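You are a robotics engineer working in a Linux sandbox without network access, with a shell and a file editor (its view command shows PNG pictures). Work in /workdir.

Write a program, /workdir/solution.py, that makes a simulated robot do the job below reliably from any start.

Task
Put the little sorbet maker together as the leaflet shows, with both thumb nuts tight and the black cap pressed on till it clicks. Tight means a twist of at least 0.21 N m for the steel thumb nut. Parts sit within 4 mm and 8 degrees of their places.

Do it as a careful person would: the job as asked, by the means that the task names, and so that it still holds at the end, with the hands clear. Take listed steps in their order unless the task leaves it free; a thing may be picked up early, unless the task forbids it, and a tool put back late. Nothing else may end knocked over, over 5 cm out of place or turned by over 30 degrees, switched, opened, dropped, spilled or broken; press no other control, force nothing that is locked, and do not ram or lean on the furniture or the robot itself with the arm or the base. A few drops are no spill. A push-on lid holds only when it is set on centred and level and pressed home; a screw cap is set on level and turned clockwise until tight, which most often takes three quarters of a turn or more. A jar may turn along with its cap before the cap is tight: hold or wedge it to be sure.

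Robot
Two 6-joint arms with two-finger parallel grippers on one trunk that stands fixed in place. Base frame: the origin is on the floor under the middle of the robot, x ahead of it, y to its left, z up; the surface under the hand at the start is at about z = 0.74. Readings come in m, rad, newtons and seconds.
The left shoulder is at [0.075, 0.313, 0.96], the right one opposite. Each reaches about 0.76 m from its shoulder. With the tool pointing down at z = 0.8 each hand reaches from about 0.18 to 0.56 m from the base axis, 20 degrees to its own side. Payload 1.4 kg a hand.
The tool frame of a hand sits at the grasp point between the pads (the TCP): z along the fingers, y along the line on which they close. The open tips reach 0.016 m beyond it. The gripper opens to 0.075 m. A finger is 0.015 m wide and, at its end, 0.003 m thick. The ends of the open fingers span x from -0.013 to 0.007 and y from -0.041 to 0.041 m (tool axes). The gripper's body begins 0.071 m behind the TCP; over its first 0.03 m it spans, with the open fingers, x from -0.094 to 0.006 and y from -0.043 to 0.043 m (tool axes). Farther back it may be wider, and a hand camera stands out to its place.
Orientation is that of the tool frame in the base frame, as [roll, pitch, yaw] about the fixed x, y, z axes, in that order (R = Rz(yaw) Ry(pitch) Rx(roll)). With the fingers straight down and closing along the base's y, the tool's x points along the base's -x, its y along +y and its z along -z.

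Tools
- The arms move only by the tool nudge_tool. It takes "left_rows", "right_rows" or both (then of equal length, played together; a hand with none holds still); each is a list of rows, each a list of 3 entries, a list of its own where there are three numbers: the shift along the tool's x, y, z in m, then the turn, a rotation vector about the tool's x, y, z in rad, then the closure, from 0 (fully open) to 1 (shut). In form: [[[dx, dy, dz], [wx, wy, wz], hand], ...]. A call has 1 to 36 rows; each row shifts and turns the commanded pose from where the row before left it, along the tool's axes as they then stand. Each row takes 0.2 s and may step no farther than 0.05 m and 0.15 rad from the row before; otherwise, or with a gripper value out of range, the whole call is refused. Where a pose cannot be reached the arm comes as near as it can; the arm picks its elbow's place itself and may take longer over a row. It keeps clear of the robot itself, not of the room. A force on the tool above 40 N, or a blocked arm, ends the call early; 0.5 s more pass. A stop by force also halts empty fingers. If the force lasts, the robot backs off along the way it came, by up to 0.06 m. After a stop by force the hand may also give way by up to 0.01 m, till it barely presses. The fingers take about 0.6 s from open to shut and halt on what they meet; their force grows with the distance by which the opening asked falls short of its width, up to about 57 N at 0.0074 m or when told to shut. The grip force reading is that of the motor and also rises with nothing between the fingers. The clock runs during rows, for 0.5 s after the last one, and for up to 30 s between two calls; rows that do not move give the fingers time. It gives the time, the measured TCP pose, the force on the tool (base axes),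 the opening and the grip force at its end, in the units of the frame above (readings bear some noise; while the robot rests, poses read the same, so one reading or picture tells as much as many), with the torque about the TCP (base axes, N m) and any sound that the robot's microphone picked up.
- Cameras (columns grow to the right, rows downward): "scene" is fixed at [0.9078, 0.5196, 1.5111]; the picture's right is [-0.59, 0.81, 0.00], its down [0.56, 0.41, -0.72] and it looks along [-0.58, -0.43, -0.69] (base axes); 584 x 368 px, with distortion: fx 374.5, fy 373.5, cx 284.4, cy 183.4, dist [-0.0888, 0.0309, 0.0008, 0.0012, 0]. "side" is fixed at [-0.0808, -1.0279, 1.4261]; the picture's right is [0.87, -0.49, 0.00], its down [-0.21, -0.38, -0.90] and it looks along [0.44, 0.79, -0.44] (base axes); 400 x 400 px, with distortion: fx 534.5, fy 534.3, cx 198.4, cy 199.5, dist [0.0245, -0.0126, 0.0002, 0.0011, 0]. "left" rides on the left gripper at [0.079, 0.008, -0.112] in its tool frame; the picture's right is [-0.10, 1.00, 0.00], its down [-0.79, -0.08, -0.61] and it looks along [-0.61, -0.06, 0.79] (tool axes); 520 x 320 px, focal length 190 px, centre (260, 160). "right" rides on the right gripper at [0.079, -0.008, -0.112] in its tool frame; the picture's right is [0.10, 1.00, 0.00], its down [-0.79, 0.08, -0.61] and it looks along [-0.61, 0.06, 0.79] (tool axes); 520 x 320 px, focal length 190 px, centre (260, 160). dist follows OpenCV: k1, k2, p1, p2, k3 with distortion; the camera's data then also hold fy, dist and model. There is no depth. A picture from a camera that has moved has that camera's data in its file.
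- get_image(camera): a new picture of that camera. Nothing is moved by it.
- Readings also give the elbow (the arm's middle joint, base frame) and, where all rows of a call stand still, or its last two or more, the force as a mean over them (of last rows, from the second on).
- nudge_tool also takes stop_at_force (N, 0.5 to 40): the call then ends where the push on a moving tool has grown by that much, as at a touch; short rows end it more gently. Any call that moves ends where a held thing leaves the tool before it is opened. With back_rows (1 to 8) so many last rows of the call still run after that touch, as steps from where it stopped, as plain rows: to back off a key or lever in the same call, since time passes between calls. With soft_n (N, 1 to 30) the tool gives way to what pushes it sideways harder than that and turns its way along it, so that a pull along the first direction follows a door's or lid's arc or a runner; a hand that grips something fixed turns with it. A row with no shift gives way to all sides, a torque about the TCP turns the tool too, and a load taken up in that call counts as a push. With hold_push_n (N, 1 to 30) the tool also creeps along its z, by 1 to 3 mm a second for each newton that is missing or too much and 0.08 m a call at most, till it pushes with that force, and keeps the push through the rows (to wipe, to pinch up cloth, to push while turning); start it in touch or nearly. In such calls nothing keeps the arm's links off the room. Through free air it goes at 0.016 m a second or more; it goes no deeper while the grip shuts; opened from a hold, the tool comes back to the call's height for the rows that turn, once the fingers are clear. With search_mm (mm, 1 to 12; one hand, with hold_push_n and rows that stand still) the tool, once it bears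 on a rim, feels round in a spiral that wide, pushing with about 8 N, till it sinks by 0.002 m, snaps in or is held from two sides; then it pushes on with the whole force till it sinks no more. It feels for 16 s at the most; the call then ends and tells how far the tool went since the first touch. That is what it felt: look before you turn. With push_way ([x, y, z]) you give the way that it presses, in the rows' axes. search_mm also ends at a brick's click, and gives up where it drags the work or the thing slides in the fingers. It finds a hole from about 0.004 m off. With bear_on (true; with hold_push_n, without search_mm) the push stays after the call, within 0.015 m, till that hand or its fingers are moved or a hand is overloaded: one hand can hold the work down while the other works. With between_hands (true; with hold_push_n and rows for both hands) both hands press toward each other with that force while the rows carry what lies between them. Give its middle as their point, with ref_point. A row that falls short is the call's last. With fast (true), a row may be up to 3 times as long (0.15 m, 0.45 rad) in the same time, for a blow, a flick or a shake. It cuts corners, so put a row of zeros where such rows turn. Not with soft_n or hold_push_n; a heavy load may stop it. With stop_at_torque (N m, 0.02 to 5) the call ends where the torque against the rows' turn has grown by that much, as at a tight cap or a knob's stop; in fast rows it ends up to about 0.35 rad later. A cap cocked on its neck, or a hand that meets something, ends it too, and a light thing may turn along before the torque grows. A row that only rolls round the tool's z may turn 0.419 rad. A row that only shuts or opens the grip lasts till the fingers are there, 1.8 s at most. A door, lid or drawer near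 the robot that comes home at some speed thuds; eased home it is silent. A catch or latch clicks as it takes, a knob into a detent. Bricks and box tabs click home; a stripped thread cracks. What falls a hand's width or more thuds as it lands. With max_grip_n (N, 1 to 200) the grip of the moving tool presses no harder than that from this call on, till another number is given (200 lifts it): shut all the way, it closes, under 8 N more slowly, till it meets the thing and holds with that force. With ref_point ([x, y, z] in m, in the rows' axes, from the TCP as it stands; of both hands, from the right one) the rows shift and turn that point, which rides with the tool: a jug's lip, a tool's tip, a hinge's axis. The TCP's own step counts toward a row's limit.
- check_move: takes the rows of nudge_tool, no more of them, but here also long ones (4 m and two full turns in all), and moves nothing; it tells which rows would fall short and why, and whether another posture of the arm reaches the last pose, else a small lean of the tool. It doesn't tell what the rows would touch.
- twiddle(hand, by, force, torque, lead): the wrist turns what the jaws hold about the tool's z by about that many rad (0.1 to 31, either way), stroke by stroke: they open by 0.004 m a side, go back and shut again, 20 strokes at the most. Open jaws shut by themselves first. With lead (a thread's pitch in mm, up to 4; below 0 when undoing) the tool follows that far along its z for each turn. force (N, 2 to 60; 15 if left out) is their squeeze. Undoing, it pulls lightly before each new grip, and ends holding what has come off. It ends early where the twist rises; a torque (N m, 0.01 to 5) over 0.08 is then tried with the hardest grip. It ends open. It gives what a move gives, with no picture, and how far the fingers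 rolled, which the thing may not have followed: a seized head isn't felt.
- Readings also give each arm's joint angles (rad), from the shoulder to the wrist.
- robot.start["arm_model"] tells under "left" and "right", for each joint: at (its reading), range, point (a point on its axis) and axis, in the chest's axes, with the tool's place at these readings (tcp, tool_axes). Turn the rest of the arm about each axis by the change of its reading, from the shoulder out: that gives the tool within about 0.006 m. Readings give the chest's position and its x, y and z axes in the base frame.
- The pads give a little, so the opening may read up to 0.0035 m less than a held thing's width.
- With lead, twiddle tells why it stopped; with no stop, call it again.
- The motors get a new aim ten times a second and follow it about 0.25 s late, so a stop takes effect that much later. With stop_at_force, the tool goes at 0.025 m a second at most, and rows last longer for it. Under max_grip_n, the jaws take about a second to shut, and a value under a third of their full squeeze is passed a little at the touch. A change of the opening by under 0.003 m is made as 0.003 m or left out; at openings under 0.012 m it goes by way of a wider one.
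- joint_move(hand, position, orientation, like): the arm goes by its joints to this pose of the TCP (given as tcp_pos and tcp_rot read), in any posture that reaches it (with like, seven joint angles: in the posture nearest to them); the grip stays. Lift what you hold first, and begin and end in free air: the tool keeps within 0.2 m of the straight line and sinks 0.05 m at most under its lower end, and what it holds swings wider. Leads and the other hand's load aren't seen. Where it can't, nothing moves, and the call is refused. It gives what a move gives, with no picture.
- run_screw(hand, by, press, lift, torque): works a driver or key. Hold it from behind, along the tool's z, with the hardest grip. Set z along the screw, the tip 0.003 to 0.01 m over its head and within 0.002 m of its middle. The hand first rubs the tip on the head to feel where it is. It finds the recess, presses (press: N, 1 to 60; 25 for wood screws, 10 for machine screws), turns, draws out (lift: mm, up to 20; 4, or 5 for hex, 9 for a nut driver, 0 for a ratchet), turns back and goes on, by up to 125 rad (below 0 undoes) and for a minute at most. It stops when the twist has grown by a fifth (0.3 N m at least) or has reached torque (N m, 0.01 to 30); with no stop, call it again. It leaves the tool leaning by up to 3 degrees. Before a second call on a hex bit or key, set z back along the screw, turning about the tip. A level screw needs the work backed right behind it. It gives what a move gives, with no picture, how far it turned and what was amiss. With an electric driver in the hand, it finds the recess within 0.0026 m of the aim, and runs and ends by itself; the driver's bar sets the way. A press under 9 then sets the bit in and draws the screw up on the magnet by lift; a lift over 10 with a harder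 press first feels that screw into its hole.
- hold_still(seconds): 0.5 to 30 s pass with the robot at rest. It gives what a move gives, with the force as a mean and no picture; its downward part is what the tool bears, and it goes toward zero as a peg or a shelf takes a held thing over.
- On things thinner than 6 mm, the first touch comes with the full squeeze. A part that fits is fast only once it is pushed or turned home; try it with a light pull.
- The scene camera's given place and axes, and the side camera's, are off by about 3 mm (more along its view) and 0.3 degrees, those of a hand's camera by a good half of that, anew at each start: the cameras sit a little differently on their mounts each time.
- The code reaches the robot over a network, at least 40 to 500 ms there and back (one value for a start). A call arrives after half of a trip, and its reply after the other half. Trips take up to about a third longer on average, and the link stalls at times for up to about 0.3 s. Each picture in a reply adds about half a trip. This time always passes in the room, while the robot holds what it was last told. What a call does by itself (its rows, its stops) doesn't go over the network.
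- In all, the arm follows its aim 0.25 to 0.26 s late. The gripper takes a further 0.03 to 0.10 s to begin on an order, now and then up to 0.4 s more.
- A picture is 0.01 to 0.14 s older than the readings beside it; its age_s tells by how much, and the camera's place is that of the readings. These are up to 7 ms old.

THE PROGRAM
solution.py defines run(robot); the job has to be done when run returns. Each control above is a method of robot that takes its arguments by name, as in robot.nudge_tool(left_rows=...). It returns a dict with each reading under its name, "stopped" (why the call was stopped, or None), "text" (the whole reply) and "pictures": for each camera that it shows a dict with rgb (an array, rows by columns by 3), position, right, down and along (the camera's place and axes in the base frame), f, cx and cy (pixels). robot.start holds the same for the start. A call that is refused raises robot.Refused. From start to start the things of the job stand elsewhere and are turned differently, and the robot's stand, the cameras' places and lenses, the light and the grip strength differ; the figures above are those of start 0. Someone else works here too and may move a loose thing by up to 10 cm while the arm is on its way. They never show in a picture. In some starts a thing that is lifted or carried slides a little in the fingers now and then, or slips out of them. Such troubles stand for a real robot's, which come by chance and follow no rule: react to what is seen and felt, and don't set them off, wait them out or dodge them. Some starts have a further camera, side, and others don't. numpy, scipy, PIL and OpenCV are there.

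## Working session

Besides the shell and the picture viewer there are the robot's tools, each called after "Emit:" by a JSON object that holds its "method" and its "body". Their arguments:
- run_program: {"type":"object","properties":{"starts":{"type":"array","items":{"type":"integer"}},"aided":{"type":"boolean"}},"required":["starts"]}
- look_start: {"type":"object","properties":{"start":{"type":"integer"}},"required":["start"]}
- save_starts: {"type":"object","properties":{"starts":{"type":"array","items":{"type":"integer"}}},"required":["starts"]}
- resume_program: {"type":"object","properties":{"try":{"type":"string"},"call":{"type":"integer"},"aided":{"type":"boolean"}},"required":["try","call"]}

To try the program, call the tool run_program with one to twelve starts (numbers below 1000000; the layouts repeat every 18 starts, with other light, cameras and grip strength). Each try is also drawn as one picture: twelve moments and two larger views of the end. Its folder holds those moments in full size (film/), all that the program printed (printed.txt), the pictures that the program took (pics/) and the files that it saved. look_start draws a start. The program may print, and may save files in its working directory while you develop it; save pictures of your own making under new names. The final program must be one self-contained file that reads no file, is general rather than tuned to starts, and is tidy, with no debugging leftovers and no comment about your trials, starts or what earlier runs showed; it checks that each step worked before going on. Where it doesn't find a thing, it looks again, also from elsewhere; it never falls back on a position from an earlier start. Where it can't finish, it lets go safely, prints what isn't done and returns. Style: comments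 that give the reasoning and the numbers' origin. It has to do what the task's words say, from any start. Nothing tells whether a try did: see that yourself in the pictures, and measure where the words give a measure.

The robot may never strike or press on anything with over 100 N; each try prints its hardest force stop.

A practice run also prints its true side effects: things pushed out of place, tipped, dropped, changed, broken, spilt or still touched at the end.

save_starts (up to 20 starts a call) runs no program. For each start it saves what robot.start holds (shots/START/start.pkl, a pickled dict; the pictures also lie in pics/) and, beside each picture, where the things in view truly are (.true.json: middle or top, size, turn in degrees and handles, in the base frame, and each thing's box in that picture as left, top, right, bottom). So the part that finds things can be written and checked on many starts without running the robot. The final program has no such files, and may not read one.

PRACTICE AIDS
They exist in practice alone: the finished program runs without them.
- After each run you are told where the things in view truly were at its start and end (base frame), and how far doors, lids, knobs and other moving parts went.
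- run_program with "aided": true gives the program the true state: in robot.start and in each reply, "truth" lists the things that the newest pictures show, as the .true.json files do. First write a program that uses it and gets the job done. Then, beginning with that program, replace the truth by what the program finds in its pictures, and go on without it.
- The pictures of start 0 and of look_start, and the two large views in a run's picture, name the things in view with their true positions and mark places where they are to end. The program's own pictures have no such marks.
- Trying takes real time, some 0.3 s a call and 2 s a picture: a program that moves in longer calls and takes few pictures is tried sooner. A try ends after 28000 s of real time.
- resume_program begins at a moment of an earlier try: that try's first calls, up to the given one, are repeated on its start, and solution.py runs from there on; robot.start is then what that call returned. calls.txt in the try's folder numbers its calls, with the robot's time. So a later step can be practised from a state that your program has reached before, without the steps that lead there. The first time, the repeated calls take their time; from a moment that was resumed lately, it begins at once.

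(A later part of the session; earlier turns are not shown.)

```bash
cd /workdir && cat src/j_scene.py
```

```text
# ----------------------------------------------------------------------------
# The scene: moving about in it, looking at it and keeping track of its things.
# ----------------------------------------------------------------------------
# Postures of the left arm (the right one mirrors them). The survey's were picked so that their pictures cover
# the table and together pin down the arm's errors; the hand stays above everything that can stand there.
MIRROR = {"left": np.ones(6), "right": np.array([-1, 1, 1, 1, -1, -1])}
PARK = np.array([0.95, -0.15, 0.1, 1.2, 0.0, 0.0])
SURVEY = np.array([[-0.05, 0.08, 0.03, 1.38, -0.26, 0.05], [-0.44, 0.17, 0.22, 1.28, 0.86, 0.44],
                   [-0.60, 0.31, 0.04, 1.35, 0.68, 1.42], [-0.55, 0.59, -0.57, 0.98, -0.44, 1.59],
                   [-0.27, -0.47, 0.69, 0.72, 0.39, 1.47], [-0.24, -0.79, 0.28, 1.32, -0.11, 1.43],
                   [-0.18, -0.59, 0.72, 0.73, -0.01, -0.35], [-0.86, 0.73, -0.97, 1.37, 0.21, 0.02],
                   [-0.81, 0.50, -0.44, 1.25, 0.03, -0.63], [-0.76, 0.32, -0.21, 1.28, -0.11, -1.09],
                   [-0.30, -0.14, 0.82, -0.17, -0.79, -1.19], [0.82, 0.38, -0.07, 1.38, -0.67, -1.46]])
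# Before anything is found: as high as the tallest part, and as the leaflets beyond x = 0.52 m.
UNSEEN = Body(Shape("unseen").slab((180, 900), (-800, 800), (700, 945)).slab((520, 900), (-800, 800), (700, 1010)),
              np.eye(4))


# The part of the table on which things may lie (x, y).
AREA = np.array([0.19, -0.6]), np.array([0.66, 0.6])
# A part that seems to lean by less than this (degrees) stands upright; small parts' fits are the least sure.
LEAST_LEAN = {PAIL: 5, CAN: 5, DASHER: 5, LID: 5, BRIDGE: 2, NUT: 8, CAP: 10}


def misfit(body):
    """Whether no more of a body's edges were found than fit by chance: few of a large one's, more of a small one's."""
    return body.score < (0.33 if body.shape in TALL else 0.42)


def arm_as_body(arm):
    """What an arm hides from the other hand's camera."""
    frames, cube = arm.frames, grid([1, 1, 1], 1)
    shape = Shape("arm").slab((-82, -6), (-36, 36), (-210, -105)).slab((-6, 108), (-24, 24), (-146, -96))
    for corners in gripper_corners(arm.opening):
        shape.block((corners[:, None] + 1.5 * MM * cube).reshape(-1, 3))
    joints = np.vstack([frames[2:5, :3, 3], apply(frames[4], WRIST_MOTOR[1])])
    for link in itertools.pairwise(apply(inv(frames[6]), joints)):
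        shape.block((np.array(link)[:, None] + 0.033 * cube).reshape(-1, 3))
    return Body(shape, frames[6])


def set_upright(body):
    if tilt(body.pose) < LEAST_LEAN.get(body.shape, 0) * DEG:
        middle = shift(body.shape.middle)
        body.pose = upright((body.pose @ middle)[:3, 3], heading(body.pose)) @ inv(middle)


def slab(centre, reach, top):
    """A square of the table's space in which something may stand."""
    return Body(Shape("slab").slab(*[(-reach / MM, reach / MM)] * 2, (0, top / MM)), shift(*centre[:2], 0))


def top_of(bodies):
    return max(apply(body.pose, body.shape.hull)[:, 2].max() for body in bodies)


def align(view, body, others, reach=0.012):
    """The shift across the line of sight that puts body's edges on those in the picture."""
    sight = unit(apply(body.pose, body.shape.middle) - view.camera[:3, 3])
    right = unit(np.cross(view.camera[:3, 1], sight))
    pose, _ = search([view], body.shape, [body.pose], grid([reach] * 2, 0.7 * MM) @ [right, np.cross(sight, right)], others)
    return pose[:3, 3] - body.position


def register(view, bodies, others=()):
    """Correct a camera's pose by bodies whose places are known; far from the survey's postures it is some mm off."""
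    shown = [visible_edges(view, body, [*bodies, *others])[3].sum() for body in bodies]
    if max(shown) > 60:
        view.set_camera(shift(-align(view, bodies[np.argmax(shown)], [*bodies, *others])) @ view.camera)
    fixed = [Body(body.shape, body.pose, [1e-5] * 6) for body in bodies]
    view.spread = LOOSE_VIEW
    view.set_camera(*fit([view], fixed, others, (4, 3, 2, 1.5, 1), trust=0.1))


class Scene:
    def __init__(self, robot):
        self.robot = robot
        self.arms = [Arm(robot, side) for side in SHOULDER]
        self.rng = np.random.default_rng(0)
        self.things = []
        self.assembled = []         # the pail and what is in it or on it
        self.hazards = [UNSEEN]     # where something may stand that has not been found
        self.last_view = {}
        self.alarms = []            # for each time that a thing was missed: the camera's place and the thing's

    def other(self, arm):
        return self.arms[arm is self.arms[0]]

    def part(self, shape):
        return next(body for body in self.things if body.shape is shape)

    def but(self, *bodies):
        """All other things, with the held ones where the hands now have them."""
        for arm in self.arms:
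            if arm.held:
                arm.held.pose = arm.pose @ arm.grip
        return [body for body in self.things if body not in bodies]

    def room(self, arm, opening=None, without=(), postures=None):
        """The space for arm with the fingers at opening, while the other arm stays or takes these postures."""
        other = self.other(arm)
        centres, radii = arm_balls(joint_frames(other.side, np.array(postures or [other.q])), hand_balls(other.opening))
        big = radii > 0.01
        return Room(arm, self.but(arm.held, *without) + self.hazards, arm.opening if opening is None else opening,
                    apply(arm.grip, arm.held.shape.skin()) if arm.held and arm.held not in without else None,
                    (centres[:, big].reshape(-1, 3), np.tile(radii[big], len(centres))))

    def full_room(self, arm, opening, without):
        """The space that arm will have once the other one is parked."""
        return self.room(arm, opening, without, [PARK * MIRROR[self.other(arm).side]])

    def ceiling(self):
        """The height of the tallest thing that stands loose."""
        return top_of(self.but(self.part(BENCH), *(arm.held for arm in self.arms)))

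    def overhead(self, arm, q):
        """Postures over q in which the hand and its load are above all loose things, the least changed first."""
        room, frames = self.room(arm), arm.true_frames(q, 0.0)
        across = frames[1, :3, 1]
        changes = sorted(itertools.product(range(-5, 6), range(3)), key=lambda change: np.hypot(*change))
        hands = np.array([moved(frames[6], np.r_[0.06 * back * np.cross(EZ, across), 10 * DEG * lean * across])
                          for lean, back in changes])
        lowest = (apply(hands, room.hand[:, :3])[..., 2] - room.hand[:, 3]).min(1)
        hands[:, 2, 3] += np.maximum(self.ceiling() + 0.02 - lowest, 0)
        postures = arm.solve(hands)
        postures = postures[joint_room(postures) > 0.05]
        return postures[room.gap(postures) > 0.012]

    def go(self, arm, *stops):
        """Go through postures by clear ways; between the inner ones, above all loose things."""
        corners = [arm.goal]
        for k, q in enumerate(stops):
            room = self.room(arm)
            if 0 < k < len(stops) - 1:
                room.bodies.append(slab([0.98, 0], 0.8, self.ceiling()))
            if np.abs(q - corners[-1]).max() > 0.002:
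                corners += room.route(corners[-1], q, self.rng)
        stopped = arm.glide(corners[1:])
        if stopped or np.abs(arm.goal - arm.q).max() > 0.08:
            arm.relax()
            raise Trouble(f"the {arm.side} arm did not get where it was sent ({stopped})")
        arm.learn()

    def travel(self, arm, q):
        """Go up, across and down to q, as someone may have moved a thing into any lower way."""
        self.go(arm, *([*self.overhead(arm, end), end][0] for end in (arm.goal, q)), q)

    def park(self, arm):
        """Take an arm out of the way; with a part in it, the hand stays over the table."""
        q = PARK * MIRROR[arm.side]
        if arm.held:
            q[0] *= 0.1
            q = [*self.overhead(arm, q), q][0]
        if np.abs(arm.goal - q).max() > 0.01:
            self.travel(arm, q)
            arm.resync()

    def look(self, arm):
        view = self.last_view[arm] = View(arm, self.robot.get_image(camera=arm.side)["pictures"][arm.side])
        view.blockers = [arm_as_body(self.other(arm))]
        arm.q = view.q
        return view

    def imagine(self, arm, q):
        """The view that the arm's camera would have in a posture; it has no picture."""
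        view = copy.copy(self.last_view[arm])
        view.q, view.colour, view.spread = q, None, VIEW_SPREAD
        view.place(np.zeros(6))
        return view

    def lookouts(self, arm, centre, room, count, farthest=0.36):
        """Views that the arm's camera could have of centre, from postures drawn at random."""
        # The wrist is bent no farther than in the survey, where the calibration holds.
        q = self.rng.uniform([-1.5, -1.0, -1.0, -0.4, -1.0, -1.7], [1.5, 1.3, 1.2, 1.42, 1.0, 1.7], (30000, 6))
        x, y, z = apply(inv(forward(arm.side, q) @ arm.mount()), centre[None])[:, 0].T
        # The gripper covers the picture's lower middle.
        q = q[(z > 0.13) & (z < farthest) & (np.abs(x) < 0.6 * z) & (y < -0.1 * z) & (y > -0.6 * z)][:500]
        views, blockers = [self.imagine(arm, posture) for posture in q[room.gap(q) > 0.02][:count]], [arm_as_body(self.other(arm))]
        for view in views:
            view.blockers = blockers
        return views

    def shift_with(self, body, pose):
        """Give body a new pose; the pail takes all that is in it along."""
        body.pose = pose
        for each in self.assembled:
            if each.base is body:
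                each.pose = pose @ each.expected

    def sighted(self, views, body):
        """Fit a thing anew to close views, if they show enough of it."""
        others, eye = self.but(body), views[-1].camera[:3, 3]
        shown = sum(visible_edges(view, body, others)[3].sum() for view in views)
        pose, _ = search(views, body.shape, [body.pose], grid([0.01, 0.01, 0], 0.5 * MM), others)
        lean = 0.004 if tilt(body.pose) < 0.02 else 0.04
        new = Body(body.shape, pose, [0.003, 0.003, 0.001, lean, lean, 0.08])
        fit(views, [new], others, trust=0.2)
        print('  sighted', body.shape.name, fmt(difference(new.pose, body.pose)), round(new.score, 2), round(new.seen))  #dbg
        record(views, [new], others)  #dbg
        if min(shown, new.seen) < 12 + 150 * body.shape.size:
            return
        if not misfit(new):
            set_upright(new)
            # Glare on the cap's dome can pass for its outline, 4 mm off; on its pin it is known better than that.
            if not (body.shape is CAP and body.base and new.score < 0.55):
                self.shift_with(body, new.pose)
        # If it was missed from here before and then found in the same place, it is this view that is poor.
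        elif not any(norm(eye - old) < 0.08 and norm(body.position - place) < 0.005 for old, place in self.alarms):
            self.alarms.append((eye, body.position))
            body.lost = True
            raise Trouble(f"the {body.shape.name} is not where it was")

    def approach(self, arm, q, body):
        """Look down from over q, to see that body and the tall things near it are still where they were."""
        options, shown = [*self.overhead(arm, q), q][:20], []
        for posture in options:
            view = self.imagine(arm, posture)
            view.blockers = [Body(arm.held.shape, view.tool @ arm.grip)] if arm.held else []
            shown.append(visible_edges(view, body, self.but(body, arm.held))[3].sum())
        self.travel(arm, options[np.argmax(shown >= 0.6 * np.max(shown))])
        view = self.look(arm)
        self.sighted([view], body)
        for thing in self.but(body, arm.held, *self.assembled[1:]):
            if thing.shape in TALL and norm(thing.position - body.position) < 0.3:
                self.sighted([view], thing)
        return view

    def look_over(self, low, high, count, views, known):
        """Take count more pictures of a part of the table, each of what the others have shown least."""
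        middle = np.r_[(low + high) / 2, TABLE + 0.012]
        cells = middle + grid(np.r_[(high - low) / 2, 0], max(0.02, (high - low).max() / 30))

        def shown(view):
            away = view.camera[:3, 3] - cells
            return in_sight(view, cells, known) * np.sqrt(np.abs(unit(away)[:, 2])) * np.minimum(0.18 / norm(away), 1) ** 2

        for arm in self.arms:
            self.park(arm)
        taken, sight = [], 0.08 + sum(shown(view) for view in views) + np.zeros(len(cells))
        options = [view for arm in self.arms if not arm.held for centre in cells[self.rng.choice(len(cells), 4)]
                   for view in self.lookouts(arm, centre, self.room(arm), 20)]
        gains = [shown(view) for view in options]
        for _ in range(min(count, len(options))):
            # Pictures from nearly the same place add little.
            fresh = [min([1] + [norm(view.camera[:3, 3] - old.camera[:3, 3]) / 0.12 for old in taken]) for view in options]
            k = np.argmax(np.log1p(gains / sight).sum(1) * fresh)
            sight += gains[k]
            taken.append(options[k])
        for arm in self.arms:
            for view in sorted((view for view in taken if view.arm is arm), key=lambda view: view.q[5]):
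                self.park(self.other(arm))
                self.travel(arm, view.q)
                views.append(self.look(arm))
                register(views[-1], known)

    def locate(self, body):
        """Find a thing anew: where it was, then round there, then all over the table."""
        group, shape = self.assembled if body.shape is PAIL else [body], body.shape
        others, centre, views = self.but(*group, *(arm.held for arm in self.arms)), body.position[:2], []
        known = [other for other in others if not other.lost]
        # What is in the pail hides some of its edges.
        sure = SURE[shape] * (0.85 if len(group) > 1 else 1)

        def seek(middle, reach, count, guess):
            low, high = np.clip([middle - reach, middle + reach], *AREA)
            self.look_over(low, high, count, views, known)
            best = refine(views, shape, guess, others, 0.012, 0.15)
            best.score *= min(1, 0.3 + tinted(views, best))
            if best.score < sure + DOUBT:
                elsewhere = find(Plan(views, *np.clip([low - 0.1, high + 0.1], *AREA)), shape, others)
                best = max(best, elsewhere, key=lambda each: each.score)
            print('  locate', shape.name, reach, fmt(difference(best.pose, body.pose)), round(tilt(best.pose) / DEG), best.score)  #dbg
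            record(views, [best], others)  #dbg
            return best

        # Till it is found, the arms keep above all places that it may have been moved to.
        self.hazards = [slab(centre, 0.1 + norm((shape.high - shape.low)[:2]) / 2, min(top_of(group), TABLE + 0.02 + shape.size))]
        try:
            # The more of the table has been seen, the less sure a find needs to be.
            for reach, count, share in ((0.02, 3, 1), (0.13, 4, 0.95), (0.2, 5, 0.9), (1.0, 12, 0.9), (1.0, 12, 0.8)):
                found = seek(centre, reach, count, body.pose)
                if 0.75 * sure < found.score < sure + DOUBT:
                    found = seek(apply(found.pose, shape.middle)[:2], 0.02, 3, found.pose)
                if found.score > share * sure:
                    if shape in (CAN, CAP) and tilt(found.pose) > 45 * DEG:
                        self.look_over(*(apply(found.pose, shape.middle)[:2] + [[-0.02], [0.02]]), 4, views, known)
                        found.pose = either_way(views, found, others)
                    set_upright(found)
                    twins = found.pose @ symmetries(shape)
                    self.shift_with(body, min(twins, key=lambda T: norm(difference(T, body.pose)[3:])))
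                    body.lost = False
                    return
        finally:
            self.hazards = []
        raise DeadEnd(f"the {shape.name} is nowhere to be seen")

    def survey(self):
        """Calibrate the arms and find the bench and all the parts."""
        for arm in self.arms:
            if arm.pose[2, 3] < 0.99:
                arm.follow(arm.straight(shift(0, 0, 1.0 - arm.pose[2, 3]) @ arm.target))
            self.go(arm, PARK * MIRROR[arm.side])
            arm.resync()
        views = []
        for arm in self.arms:
            for q in SURVEY:
                self.go(arm, q * MIRROR[arm.side])
                views.append(self.look(arm))
            self.go(arm, PARK * MIRROR[arm.side])
        tracks = calibrate(self.arms, views)
        plan, found = Plan(views, *AREA), []
        for shape in (BENCH, PAIL, CAN, LID, DASHER):
            found.append(find(plan, shape, found))
        level(self.arms, views, tracks, [body for body in found if body.score > 0.8 * SURE[body.shape]])
        self.things, self.hazards, self.assembled = found, [], [found[1]]
        plan = Plan(views, *AREA)
        for shape in (BRIDGE, CRANK, CAP, NUT, NUT):
            self.things.append(find(plan, shape, self.things))
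        for body in self.things:
            set_upright(body)
            print(body.shape.name, body.position.round(4), round(heading(body.pose) / DEG), round(tilt(body.pose) / DEG), round(body.score, 2))  #dbg
            body.lost = body.score < SURE[body.shape] and body.shape is not BENCH
        # What cannot be found now may show once the tall parts are out of the way.
        for body in self.things:
            with contextlib.suppress(Trouble, DeadEnd):
                if body.lost:
                    self.locate(body)
```

```bash
cd /workdir && sed -n 1,400p src/k_job.py
```

```text
# ----------------------------------------------------------------------------
# The job.
# ----------------------------------------------------------------------------
def fmt(v, k=1e3): return np.round(np.asarray(v) * k, 1).tolist()  #dbg
def record(*args): pass  #dbg


class Step:
    """How a part goes in (lengths in mm).

    It comes to rest with its origin at x and height in the pail's frame, and has play there. On the way down it
    passes entries: what it meets, at which height of that, and the play there if it is so little that it needs care.
    """

    def __init__(self, text, shape, mass, height, play, entries, x=0, yaw=0.0):
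        self.text, self.shape, self.mass, self.height, self.play = text, shape, mass, height * MM, play * MM
        self.entries = [(target, level * MM, room * MM) for target, level, room in entries]
        # It comes from 20 mm over its first entry, and over the pail's rim.
        self.top = (max(FLOOR[entries[0][0]] + entries[0][1], 145) + 20) * MM
        # All the right ways to sit; round parts and the nuts may come at any heading.
        self.keyed, self.pinned = shape in (DASHER, BRIDGE, CRANK), shape in (NUT, CAP)
        self.seats = upright(np.array([x, 0, height]) * MM, yaw) @ symmetries(PAIL if self.keyed else CAN)
        # The points of the part that have to be in line, in its own frame.
        self.probes = np.array([[x, 0, 0] for x in ((-STUD_X, STUD_X) if shape is BRIDGE else (0,))]) * MM


# A nut drops till its foot is at THREAD and then sinks by PITCH a turn, down to the bridge (mm).
THREAD, PITCH, BRIDGE_TOP = 191.5, 1.25, 184
# The leaflet's order. The masses are from how far the arm sags, the plays from the shapes.
FLOOR = {PAIL: 0, CAN: 15, DASHER: 18.5, CRANK: BRIDGE_TOP}
STEPS = [Step("the can in the pail's ring", CAN, 0.28, FLOOR[CAN], 1.3, [(PAIL, 31, 1.3)]),
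         Step("the dasher in the can", DASHER, 0.15, FLOOR[DASHER], 5, [(CAN, 135, 0)]),
         Step("the lid on the can", LID, 0.16, 144, 2.5,
              [(DASHER, 190, 0), (DASHER, 179, 0), (DASHER, 159, 0), (CAN, 136, 1.5)]),
         Step("the bridge on the studs", BRIDGE, 0.42, 172, 0.9,
              [(DASHER, 196, 0), (DASHER, 185, 0), (PAIL, STUD_TOP, 0.9), (DASHER, 165, 0)]),
         Step("the first nut tight", NUT, 0.05, THREAD, 0.2, [(PAIL, STUD_TOP, 0.6)], x=STUD_X),
         Step("the second nut tight", NUT, 0.05, THREAD, 0.2, [(PAIL, STUD_TOP, 0.6)], x=-STUD_X),
         Step("the crank on the shaft", CRANK, 0.1, BRIDGE_TOP, 2.5, [(DASHER, 196, 1.0), (DASHER, 185, 0)], yaw=90 * DEG),
         Step("the cap pressed on", CAP, 0.01, 205, 2.5, [(CRANK, 30, 0.8)])]
HOVER = 4.5 * MM
HUB = 9 * MM        # the crank sags on its square, so only the middle of its hub tells where the shaft is


class Fitting:
    """A held part on its way to its seat."""

    def __init__(self, scene, move, step):
        self.scene, self.arm, self.step, self.pail = scene, move.arm, step, scene.part(PAIL)
        hand = inv(self.pail.pose) @ move.goal @ move.hand
        self.seat = min(step.seats, key=lambda seat: norm(difference(seat, hand @ self.arm.grip)))

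    def at(self, shape, height):
        """The part's pose when its origin is at this height of the pail or of a thing in it."""
        target, pivot = self.scene.part(shape), HUB if shape is CRANK else height
        pose = self.pail.pose @ self.seat
        pose[:3, 3] = apply(target.pose, np.r_[self.seat[:2, 3], pivot]) + (height - pivot) * EZ
        if self.step.shape is CRANK:
            pose = pose @ spin(2, wrap(heading(target.pose) - heading(pose), 90 * DEG))
        return pose

    def hand(self, shape, height):
        return self.at(shape, height) @ inv(self.arm.grip)

    def above(self, shape, height):
        """How far the part's highest probe is above that."""
        probes = self.step.probes
        return (apply(self.arm.pose @ self.arm.grip, probes) - apply(self.at(shape, height), probes))[:, 2].max()

    def trim(self, shape, height, tolerance):
        """Set the wrist so that the shoulder alone will lower the probes onto an entry.

        A joint that moves stops anywhere within some mrad, but one at rest stays put. So only the joints that
        have to are moved, again and again till the readings agree.
        """
        arm, probes = self.arm, self.step.probes
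        joints, wanted = np.arange(3, 4 + len(probes)), apply(self.at(shape, height), probes)
        for _ in range(9):
            now = apply(arm.pose @ arm.grip, probes)
            J = np.array([jacobian(arm.frames, point)[:3] for point in now])
            over, lever = (now - wanted)[:, 2], J[:, 2, 1].mean()
            miss = (now - J[..., 1] * over.mean() / lever - wanted)[:, :2]
            print('    trim', fmt(miss), fmt(over))  #dbg
            levers = J[:, :2, joints].reshape(-1, len(joints))
            change = np.zeros(6)
            change[joints] = np.linalg.lstsq(levers, -miss.ravel(), rcond=None)[0]
            change[joints] *= np.abs(change[joints]) * np.abs(levers).max(0) > 0.4 * tolerance
            if norm(miss).max() < tolerance or not change.any():
                return
            change = np.clip(change, -0.04, 0.04)
            run_up = np.sign(change) * np.maximum(np.abs(change), 0.016)
            # The part must not come to lie on the entry meanwhile.
            lowest = (over + J[:, 2] @ change).min()
            change[1] = (HOVER - lowest) / lever * (lowest < 0.002)
            arm.freeze()
            arm.run([arm.goal + change - run_up * share for share in (1, 1, 0.7, 0.4, 0.15, 0)])
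            arm.bias += 0.2 * np.clip(arm.goal - arm.q, -0.01, 0.01) * (run_up != 0)

    def dip(self, shape, height):
        """Lower the part past an entry by the shoulder alone, which is about level with it; tells if it went in."""
        arm = self.arm
        arm.freeze()
        for drop in (self.above(shape, height) + 0.006, 0.004):
            turn = -drop / jacobian(arm.frames, (arm.pose @ arm.grip)[:3, 3])[2, 1]
            arm.run(np.linspace(arm.goal, arm.goal + turn * np.eye(6)[1], 5)[1:])
            print('  dip', shape.name, fmt(height), fmt(apply(arm.pose @ arm.grip, self.step.probes) - apply(self.at(shape, height), self.step.probes)), fmt(arm.force, 1))  #dbg
            # Friction holds a free part back by up to 3 mm; one that is stuck stays about level with the entry.
            if not -0.004 < self.above(shape, height) < -0.001:
                break
        return self.above(shape, height) < -0.0035

    def sink(self, shape, height):
        """Lower the part straight past an entry; tells if it went in."""
        for depth in (0.006, 0.009):
            self.arm.run(self.arm.straight(self.hand(shape, height - depth), 0.004))
            print('  sink', shape.name, fmt(height), fmt(self.above(shape, height)))  #dbg
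            if not -0.004 < self.above(shape, height) < -0.001:
                break
        return self.above(shape, height) < -0.0035

    def rub(self, shape, height):
        """Rub the part on an entry in a widening spiral, so that it drops in where it is nearly in line."""
        arm = self.arm
        # The arm gives 5 mm a newton sideways, so the part's own spiral is some millimetres narrower.
        rows = np.arange(1, 61)
        radius = np.interp(rows, [0, 6, 54, 60], [0, 0.002, 0.008, 0])
        # The crank also has to find the square of the shaft, which may have turned under the lid.
        twist = (0.4 * np.sin(0.21 * rows) if self.step.shape is CRANK else 0.02 * np.sin(0.47 * rows)) * np.minimum(radius / 0.004, 1)
        # Circling rolls the dasher round in the bridge, so the second half goes the other way.
        angle = 0.8 * np.abs(rows - 34)
        circles = shift(radius[:, None] * np.c_[np.cos(angle), np.sin(angle), 0 * rows])
        path = arm.within_reach(circles @ self.at(shape, height) @ spin(2, twist) @ inv(arm.grip), arm.play)
        arm.run(path, np.outer(ramp(len(path), 3) * 2.5, -EZ))
        print('  rubbed', fmt(difference(arm.pose @ arm.grip, self.at(shape, height))))  #dbg

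    def feel_for(self, shape, height):
        self.rub(shape, height)
        return self.sink(shape, height)

    def lower(self):
        """Lower the part, which is past all entries, onto its seat; tells if it got there."""
        height = self.step.height
        self.arm.run(self.arm.straight(self.hand(PAIL, height - 0.003), 0.004))
        print('  seat', fmt(difference(self.arm.pose @ self.arm.grip, self.at(PAIL, height))), fmt(self.arm.force, 1))  #dbg
        # The hand's readings may be off by up to 5 mm; a part that is farther from its seat has gone down beside it.
        beside = norm(difference(self.arm.pose @ self.arm.grip, self.at(PAIL, height))[:2]) > self.step.play + 0.006
        return self.above(PAIL, height) < 0.0035 and not beside

    def on_pin(self):
        """Whether a nut or the cap is on its pin.

        The fingers hide too much of it to tell that by its height. But off the pin it follows a tug of 9 mm to
        either side more than half of the way, and on it only by its play.
        """
        arm, places = self.arm, []
        self.lower()
        arm.freeze()
        T = shift(0, 0, 2.5 * MM) @ arm.target
        for side in (1, -1):
            arm.run(arm.straight(T @ shift(0, 0.009 * side, 0), 0.004))
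            places.append((inv(T) @ arm.pose @ arm.grip)[1, 3])
        arm.run(arm.straight(T, 0.004))
        print('  tug', fmt(places), fmt(self.above(PAIL, self.step.height)))  #dbg
        return places[0] - places[1] < 0.0045 + self.step.play


class Strokes:
    """A hand round a nut on its stud. Angles count clockwise from the start of the hand's sweep."""
    GRIP = 32       # N; the fingers then slip round the nut at about 0.5 N m, before the pail would turn

    def __init__(self, move, doubt):
        self.move, self.arm, self.nut = move, move.arm, move.body
        self.doubt = doubt              # by how many turns the nut may be nearer to the bridge than counted
        self.hold = shift(-self.nut.position) @ self.nut.pose @ move.hand
        self.flats = move.sweep / 2 + np.arctan2(move.hand[1, 1], move.hand[0, 1])    # where the pads lie on flats
        self.offset = np.zeros(3)       # makes up for where the hand comes to rest between strokes
        self.loose = [0.1]              # torque readings while the nut runs freely; they are mostly the joints' friction

    @property
    def angle(self):
        return self.move.sweep / 2 - heading(self.arm.pose @ inv(self.hold))

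    @property
    def to_go(self):
        """How many turns the nut is still above the bridge."""
        return (self.nut.expected[2, 3] / MM - BRIDGE_TOP) / PITCH

    def hand(self, angle):
        return shift(self.nut.position + self.offset) @ spin(2, self.move.sweep / 2 - angle) @ self.hold

    def arc(self, end, pace):
        """The joint path round the nut; each gear takes up its play in the direction in which it is going."""
        hands = self.hand(np.linspace(self.angle, end, 2 + int(abs(end - self.angle) / pace)))
        return self.arm.within_reach(hands, np.clip(np.gradient(self.arm.solve(hands), axis=0) / 0.002, -1, 1))

    def count(self, turned):
        change = upright([0, 0, -PITCH * MM * min(turned / (2 * np.pi), self.to_go)], -turned)
        self.flats, self.nut.pose, self.nut.expected = self.flats + turned, self.nut.pose @ change, self.nut.expected @ change

    def regrip(self):
        """Open the fingers, turn back and close them on the first flats; a loose nut lines up with them."""
        arm, first = self.arm, max((self.flats + 20 * DEG) % FLAT - 20 * DEG, 0)
        for start in np.minimum((first + np.array([0, 45, 30, 15]) * DEG) % FLAT, self.move.sweep):
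            back = self.arc(start, 0.14)
            stopped = arm.play_rows(arm.finger_rows(self.move.opening) + arm.rows([*back, back[-1]]) + arm.finger_rows(0),
                                    max_grip_n=self.GRIP)
            miss = difference(self.hand(start), arm.pose)[:3] - self.offset
            print('   regrip', round(start / DEG), round(self.angle / DEG), fmt(miss), fmt(self.offset), arm.opening)  #dbg
            if stopped or not 0.022 < arm.opening < 0.031:
                self.nut.lost = True
                raise Trouble(f"the fingers closed to {arm.opening / MM:.0f} mm on a nut")
            # Along the closing line it is the nut that centres the hand.
            self.offset = np.clip(self.offset + 0.5 * (miss - miss @ arm.pose[:3, 1] * arm.pose[:3, 1]), -0.005, 0.005)
            if arm.opening < ON_FLATS:
                self.count(wrap(self.angle - self.flats, FLAT))
                return

    def turn(self, end):
        """Turn the nut on to this angle; tells if it is then tight. In its first turn it is pressed on with 2 N."""
        arm, path, start, opening = self.arm, self.arc(end, 0.11), self.angle, self.arm.opening
        first = self.to_go > (THREAD - BRIDGE_TOP) / PITCH - 0.9
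        stopped = arm.follow(path, np.outer(ramp(len(path), 2) * 2 * first, -EZ))
        self.count(self.angle - start)
        print('   turn', round(start / DEG), round(self.angle / DEG), 'to go %.2f' % self.to_go, 'off', fmt(difference(arm.pose, self.hand(self.angle))[:3] + self.offset), 'tq', fmt(arm.torque), 'open', arm.opening, arm.reply[arm.side + '_grasp_force'])  #dbg
        if stopped or arm.opening < 0.022:
            raise Trouble(f"the hand has come off a nut ({stopped})")
        # The torque reads true only at rest, and scatters by 0.05 N m even then; so it has to show well over the
        # 0.21 N m that is asked. A nut that prises the fingers apart has twice that.
        twist, prised = arm.torque[2] - np.median(self.loose), arm.opening > opening + 0.8 * MM
        if prised:
            self.doubt = np.inf
        elif twist < 0.15:
            self.loose.append(arm.torque[2])
        return twist > (0.2 if prised else 0.32)

    def run(self):
        """Run the nut down its 6 turns in whole strokes; where it may be about to seat, go on by 10 degrees at a time."""
        end = stroke_within(self.move.sweep)
        for _ in range(int((self.to_go + 3) * 2 * np.pi / end) + 3):
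            self.regrip()
            stops = np.arange(end, self.angle + 4 * DEG, -10 * DEG)[::-1]
            free = (stops < self.angle + (self.to_go - self.doubt) * 2 * np.pi).sum()
            if any(self.turn(stop) for stop in stops[max(free - 1, 0):]):
                return
        raise Trouble("a nut does not get tight")


def overturned(body):
    """Whether a part lies so that no single move of the hand can stand it up."""
    return tilt(body.pose) > (60 if body.shape is BRIDGE else 120) * DEG


class Job(Scene):
    def __init__(self, robot):
        super().__init__(robot)
        self.seated = {}    # for each step, the part that is in its place
        self.begun = set()  # the steps whose nut has been turned
        self.taken = None   # how the part lay that was taken last

    # ---- Taking and leaving parts ----
    def arrive(self, arm, T, up):
        """Come down on T from up above it."""
        path = arm.reach(line(shift(up) @ T, T, norm(up) / 4.5))
        # Joints that the way down hardly moves get a run-up of their own, or friction would leave them anywhere.
        travel = path[-1] - path[0]
        way = np.where(np.abs(travel) > 0.004, np.sign(travel), np.where(arm.way < 0, -1, 1))
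        path -= np.outer(np.linspace(1, 0, len(path)), way * np.maximum(0.016 - np.abs(travel), 0))
        path[-1] = arm.solve(T, way)
        back = np.linspace(arm.goal, path[0], 2 + int(np.abs(path[0] - arm.goal).max() / 0.04))[1:]
        arm.run([*back, path[0], *path[1:-1], (path[-2] + 3 * path[-1]) / 4, path[-1]])
        print('   arrive', fmt(difference(arm.pose, T)), fmt(arm.q - arm.goal), fmt(arm.bias))  #dbg
        arm.learn()

    def reach_for(self, move):
        """Bring the fingers to a part, looking twice on the way that it is still there."""
        arm, body = move.arm, move.body
        print(body.shape.name, arm.side, round(move.cost, 1), 'width', fmt(move.width), 'pitch', round(np.arccos(-(body.pose @ move.hand)[2, 2]) / DEG), move.goal is not None and round(np.arccos(-(move.goal @ move.hand)[2, 2]) / DEG), 'sweep', round(move.sweep / DEG), 't', max(a.reply['t'] for a in self.arms))  #dbg
        self.park(self.other(arm))
        arm.closure, arm.opening = 1 - move.opening / FULL_OPENING, max(arm.opening, move.opening)
        up, height = way_in(body, body.pose @ move.hand), hover_height(body, body.pose @ move.hand)

        def hand(over):
            return shift(up * over) @ body.pose @ move.hand

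        far = self.approach(arm, arm.reach(hand(height)), body.base or body)
        self.go(arm, arm.reach(hand(height)))
        arm.resync()
        near, far.spread = self.look(arm), 2.5 * VIEW_SPREAD
        self.sighted([near], body.base or body)
        self.sighted([far, near], body)
        for _ in range(3):
            self.arrive(arm, hand(height - 0.016), up * 0.02)
            if norm(difference(arm.pose, arm.target)[:3]) < max(0.3 * (move.opening - move.width) - MM, 2 * MM):
                break
        arm.run(arm.straight(hand(0), 0.006))
        miss = difference(hand(0), arm.pose)[:3]
        if norm(miss) > 1.5 * MM:
            arm.run(arm.straight(shift(np.clip(0.7 * miss, -0.003, 0.003)) @ arm.target, 0.001))
        print('  at pick', fmt(miss), fmt(difference(arm.pose, hand(0))))  #dbg

    def take(self, move, step):
        """Close the fingers on a part and lift it."""
        arm, body = move.arm, move.body
        self.reach_for(move)
        arm.play_rows(arm.finger_rows(0), max_grip_n=200)
        off = difference(inv(arm.pose) @ body.pose @ move.hand, np.eye(4))
        print('  closed', fmt(off), arm.opening, arm.reply[arm.side + '_grasp_force'])  #dbg
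        if not max(move.width - 0.006, EMPTY) < arm.opening < move.width + 0.004:
            body.lost = True
            raise Trouble(f"the fingers closed to {arm.opening / MM:.0f} mm on the {body.shape.name}")
        # The pads centre and square the part, so only what the hand is off along them remains.
        grip = moved(np.eye(4), off * [1, 0, 1, 0, 1, 0]) @ inv(move.hand)
        if body.shape is NUT:
            grip = grip @ spin(2, wrap(np.arctan2(grip[1, 1], grip[1, 0]) + FLAT / 2 * (arm.opening > ON_FLATS), FLAT))
        arm.held, arm.grip, arm.first_grip, self.taken = body, grip, grip, body.pose
        arm.load = np.r_[apply(grip, body.shape.middle), step.mass]
        self.lift(arm, shift(0, 0, self.lift_for(body, step)) @ arm.target)

    def lift(self, arm, T):
        """Raise the hand straight to T; a part that does not come along with some newtons is let go."""
        arm.run(arm.straight(T, 0.006))
        print('  lifted', fmt(difference(arm.pose, T)), arm.opening, fmt(arm.force, 1))  #dbg
        if arm.pose[2, 3] < T[2, 3] - 0.012:
            body = self.release(arm, arm.opening + SLACK)
            body.lost = True
            raise Trouble(f"the {body.shape.name} is stuck")

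    def release(self, arm, opening):
        """Let go of the held part and raise the fingers clear of it; returns the part."""
        body = arm.held
        body.pose = arm.pose @ arm.grip
        arm.held, arm.load = None, NO_LOAD
        arm.freeze()
        arm.play_rows(arm.rows([arm.goal]) + arm.finger_rows(opening))
        arm.withdraw(way_in(body, arm.target) * hover_height(body, arm.target))
        return body

    def set_down(self, move):
        """Put the held part on the table."""
        arm, body = move.arm, move.body
        print('  set down', fmt(move.goal[:3, 3]), round(heading(move.goal) / DEG), round(tilt(move.goal) / DEG))  #dbg
        self.park(self.other(arm))
        self.travel(arm, arm.reach(shift(0, 0, LIFT) @ move.goal @ inv(arm.grip)))
        arm.run(arm.straight(shift(0, 0, -0.003) @ move.goal @ inv(arm.grip), 0.004))
        self.release(arm, move.opening)
        # A part that does not stand may have rolled or fallen over, and is looked for anew.
        body.pose, body.lost = move.goal, tilt(move.goal) > 20 * DEG
        if not body.lost:
            self.sighted([self.look(arm)], body)

    # ---- Measuring a part against the pail, with both hands' cameras ----
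    def loosen(self, body, expected, spread):
        """The bodies for a fit: body, the pail about where it is, and its contents where they sit in it."""
        pail = self.part(PAIL)
        pail.expected, pail.spread = upright(pail.position, heading(pail.pose)), [0.002] * 3 + [0.003, 0.003, 0.01]
        body.expected, body.spread = expected, spread
        return [body, *self.assembled]

    def bring_observer(self, fitting):
        """Put the other hand's camera where it best tells how the held part lies to what it has to meet."""
        arm, step, observer = fitting.arm, fitting.step, self.other(fitting.arm)
        shape, height, _ = max(step.entries, key=lambda entry: entry[2])
        postures = [arm.reach(fitting.hand(*place)) for place in ((shape, height + HOVER), (PAIL, step.top), (PAIL, step.height))]
        others = self.but(arm.held, *self.assembled)
        own, hand = self.imagine(arm, postures[0]), arm_as_body(arm)
        own.blockers, hand.pose = [], own.tool
        bodies = self.loosen(Body(step.shape, own.tool @ arm.grip), own.tool @ arm.grip, [0.003] * 3 + [0.04] * 3)
        # How the probes shift against the target when the cameras and the bodies move; height matters less.
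        probes, target = apply(bodies[0].pose, step.probes), bodies.index(self.part(shape))
        J = np.zeros((len(probes), 2 + len(bodies), 3, 6))
        for k, sign in ((0, 1), (target, -1)):
            J[:, 2 + k] = [sign * carried(probe - bodies[k].position)[:3] * [[1], [1], [0.4]] for probe in probes]
        J = J.swapaxes(1, 2).reshape(3 * len(probes), -1)
        centre, room = probes.mean(0), self.room(observer, postures=[arm.q, *postures])
        options = [view for view in self.lookouts(observer, centre, room, 140, 0.45)
                   if unit(view.camera[:3, 3] - centre)[2] > 0.15][:60]
        if not options:
            raise Trouble(f"the {observer.side} hand finds no place to watch from")
        options[0].spread = LOOSE_VIEW
        known = prior_equations([own, options[0]], bodies, np.zeros((2, 6)))[0]
        index = np.r_[0:6, 12:len(known)]
        known[np.ix_(index, index)] += 0.03 * edge_equations([own], bodies, others, 1)[0]

        def doubt(view):
            view.blockers, H = [hand], known.copy()
            H[6:, 6:] += 0.03 * edge_equations([view], bodies, others, 1)[0]
            return np.trace(J @ np.linalg.solve(H, J.T))

        best = min(options, key=doubt)
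        print('  observer options', len(options), best.q.round(2), fmt(best.camera[:3, 3] - centre), fmt(np.sqrt(doubt(best) / len(probes))))  #dbg
        self.travel(observer, best.q)

    def watch(self, arm):
        """Pictures of the pail from both hands; the working hand's camera sets the frame."""
        own = self.look(arm)
        self.sighted([own], self.part(PAIL))
        side = self.look(self.other(arm))
        register(side, self.assembled, self.but(*self.assembled))
        return [own, side]
```

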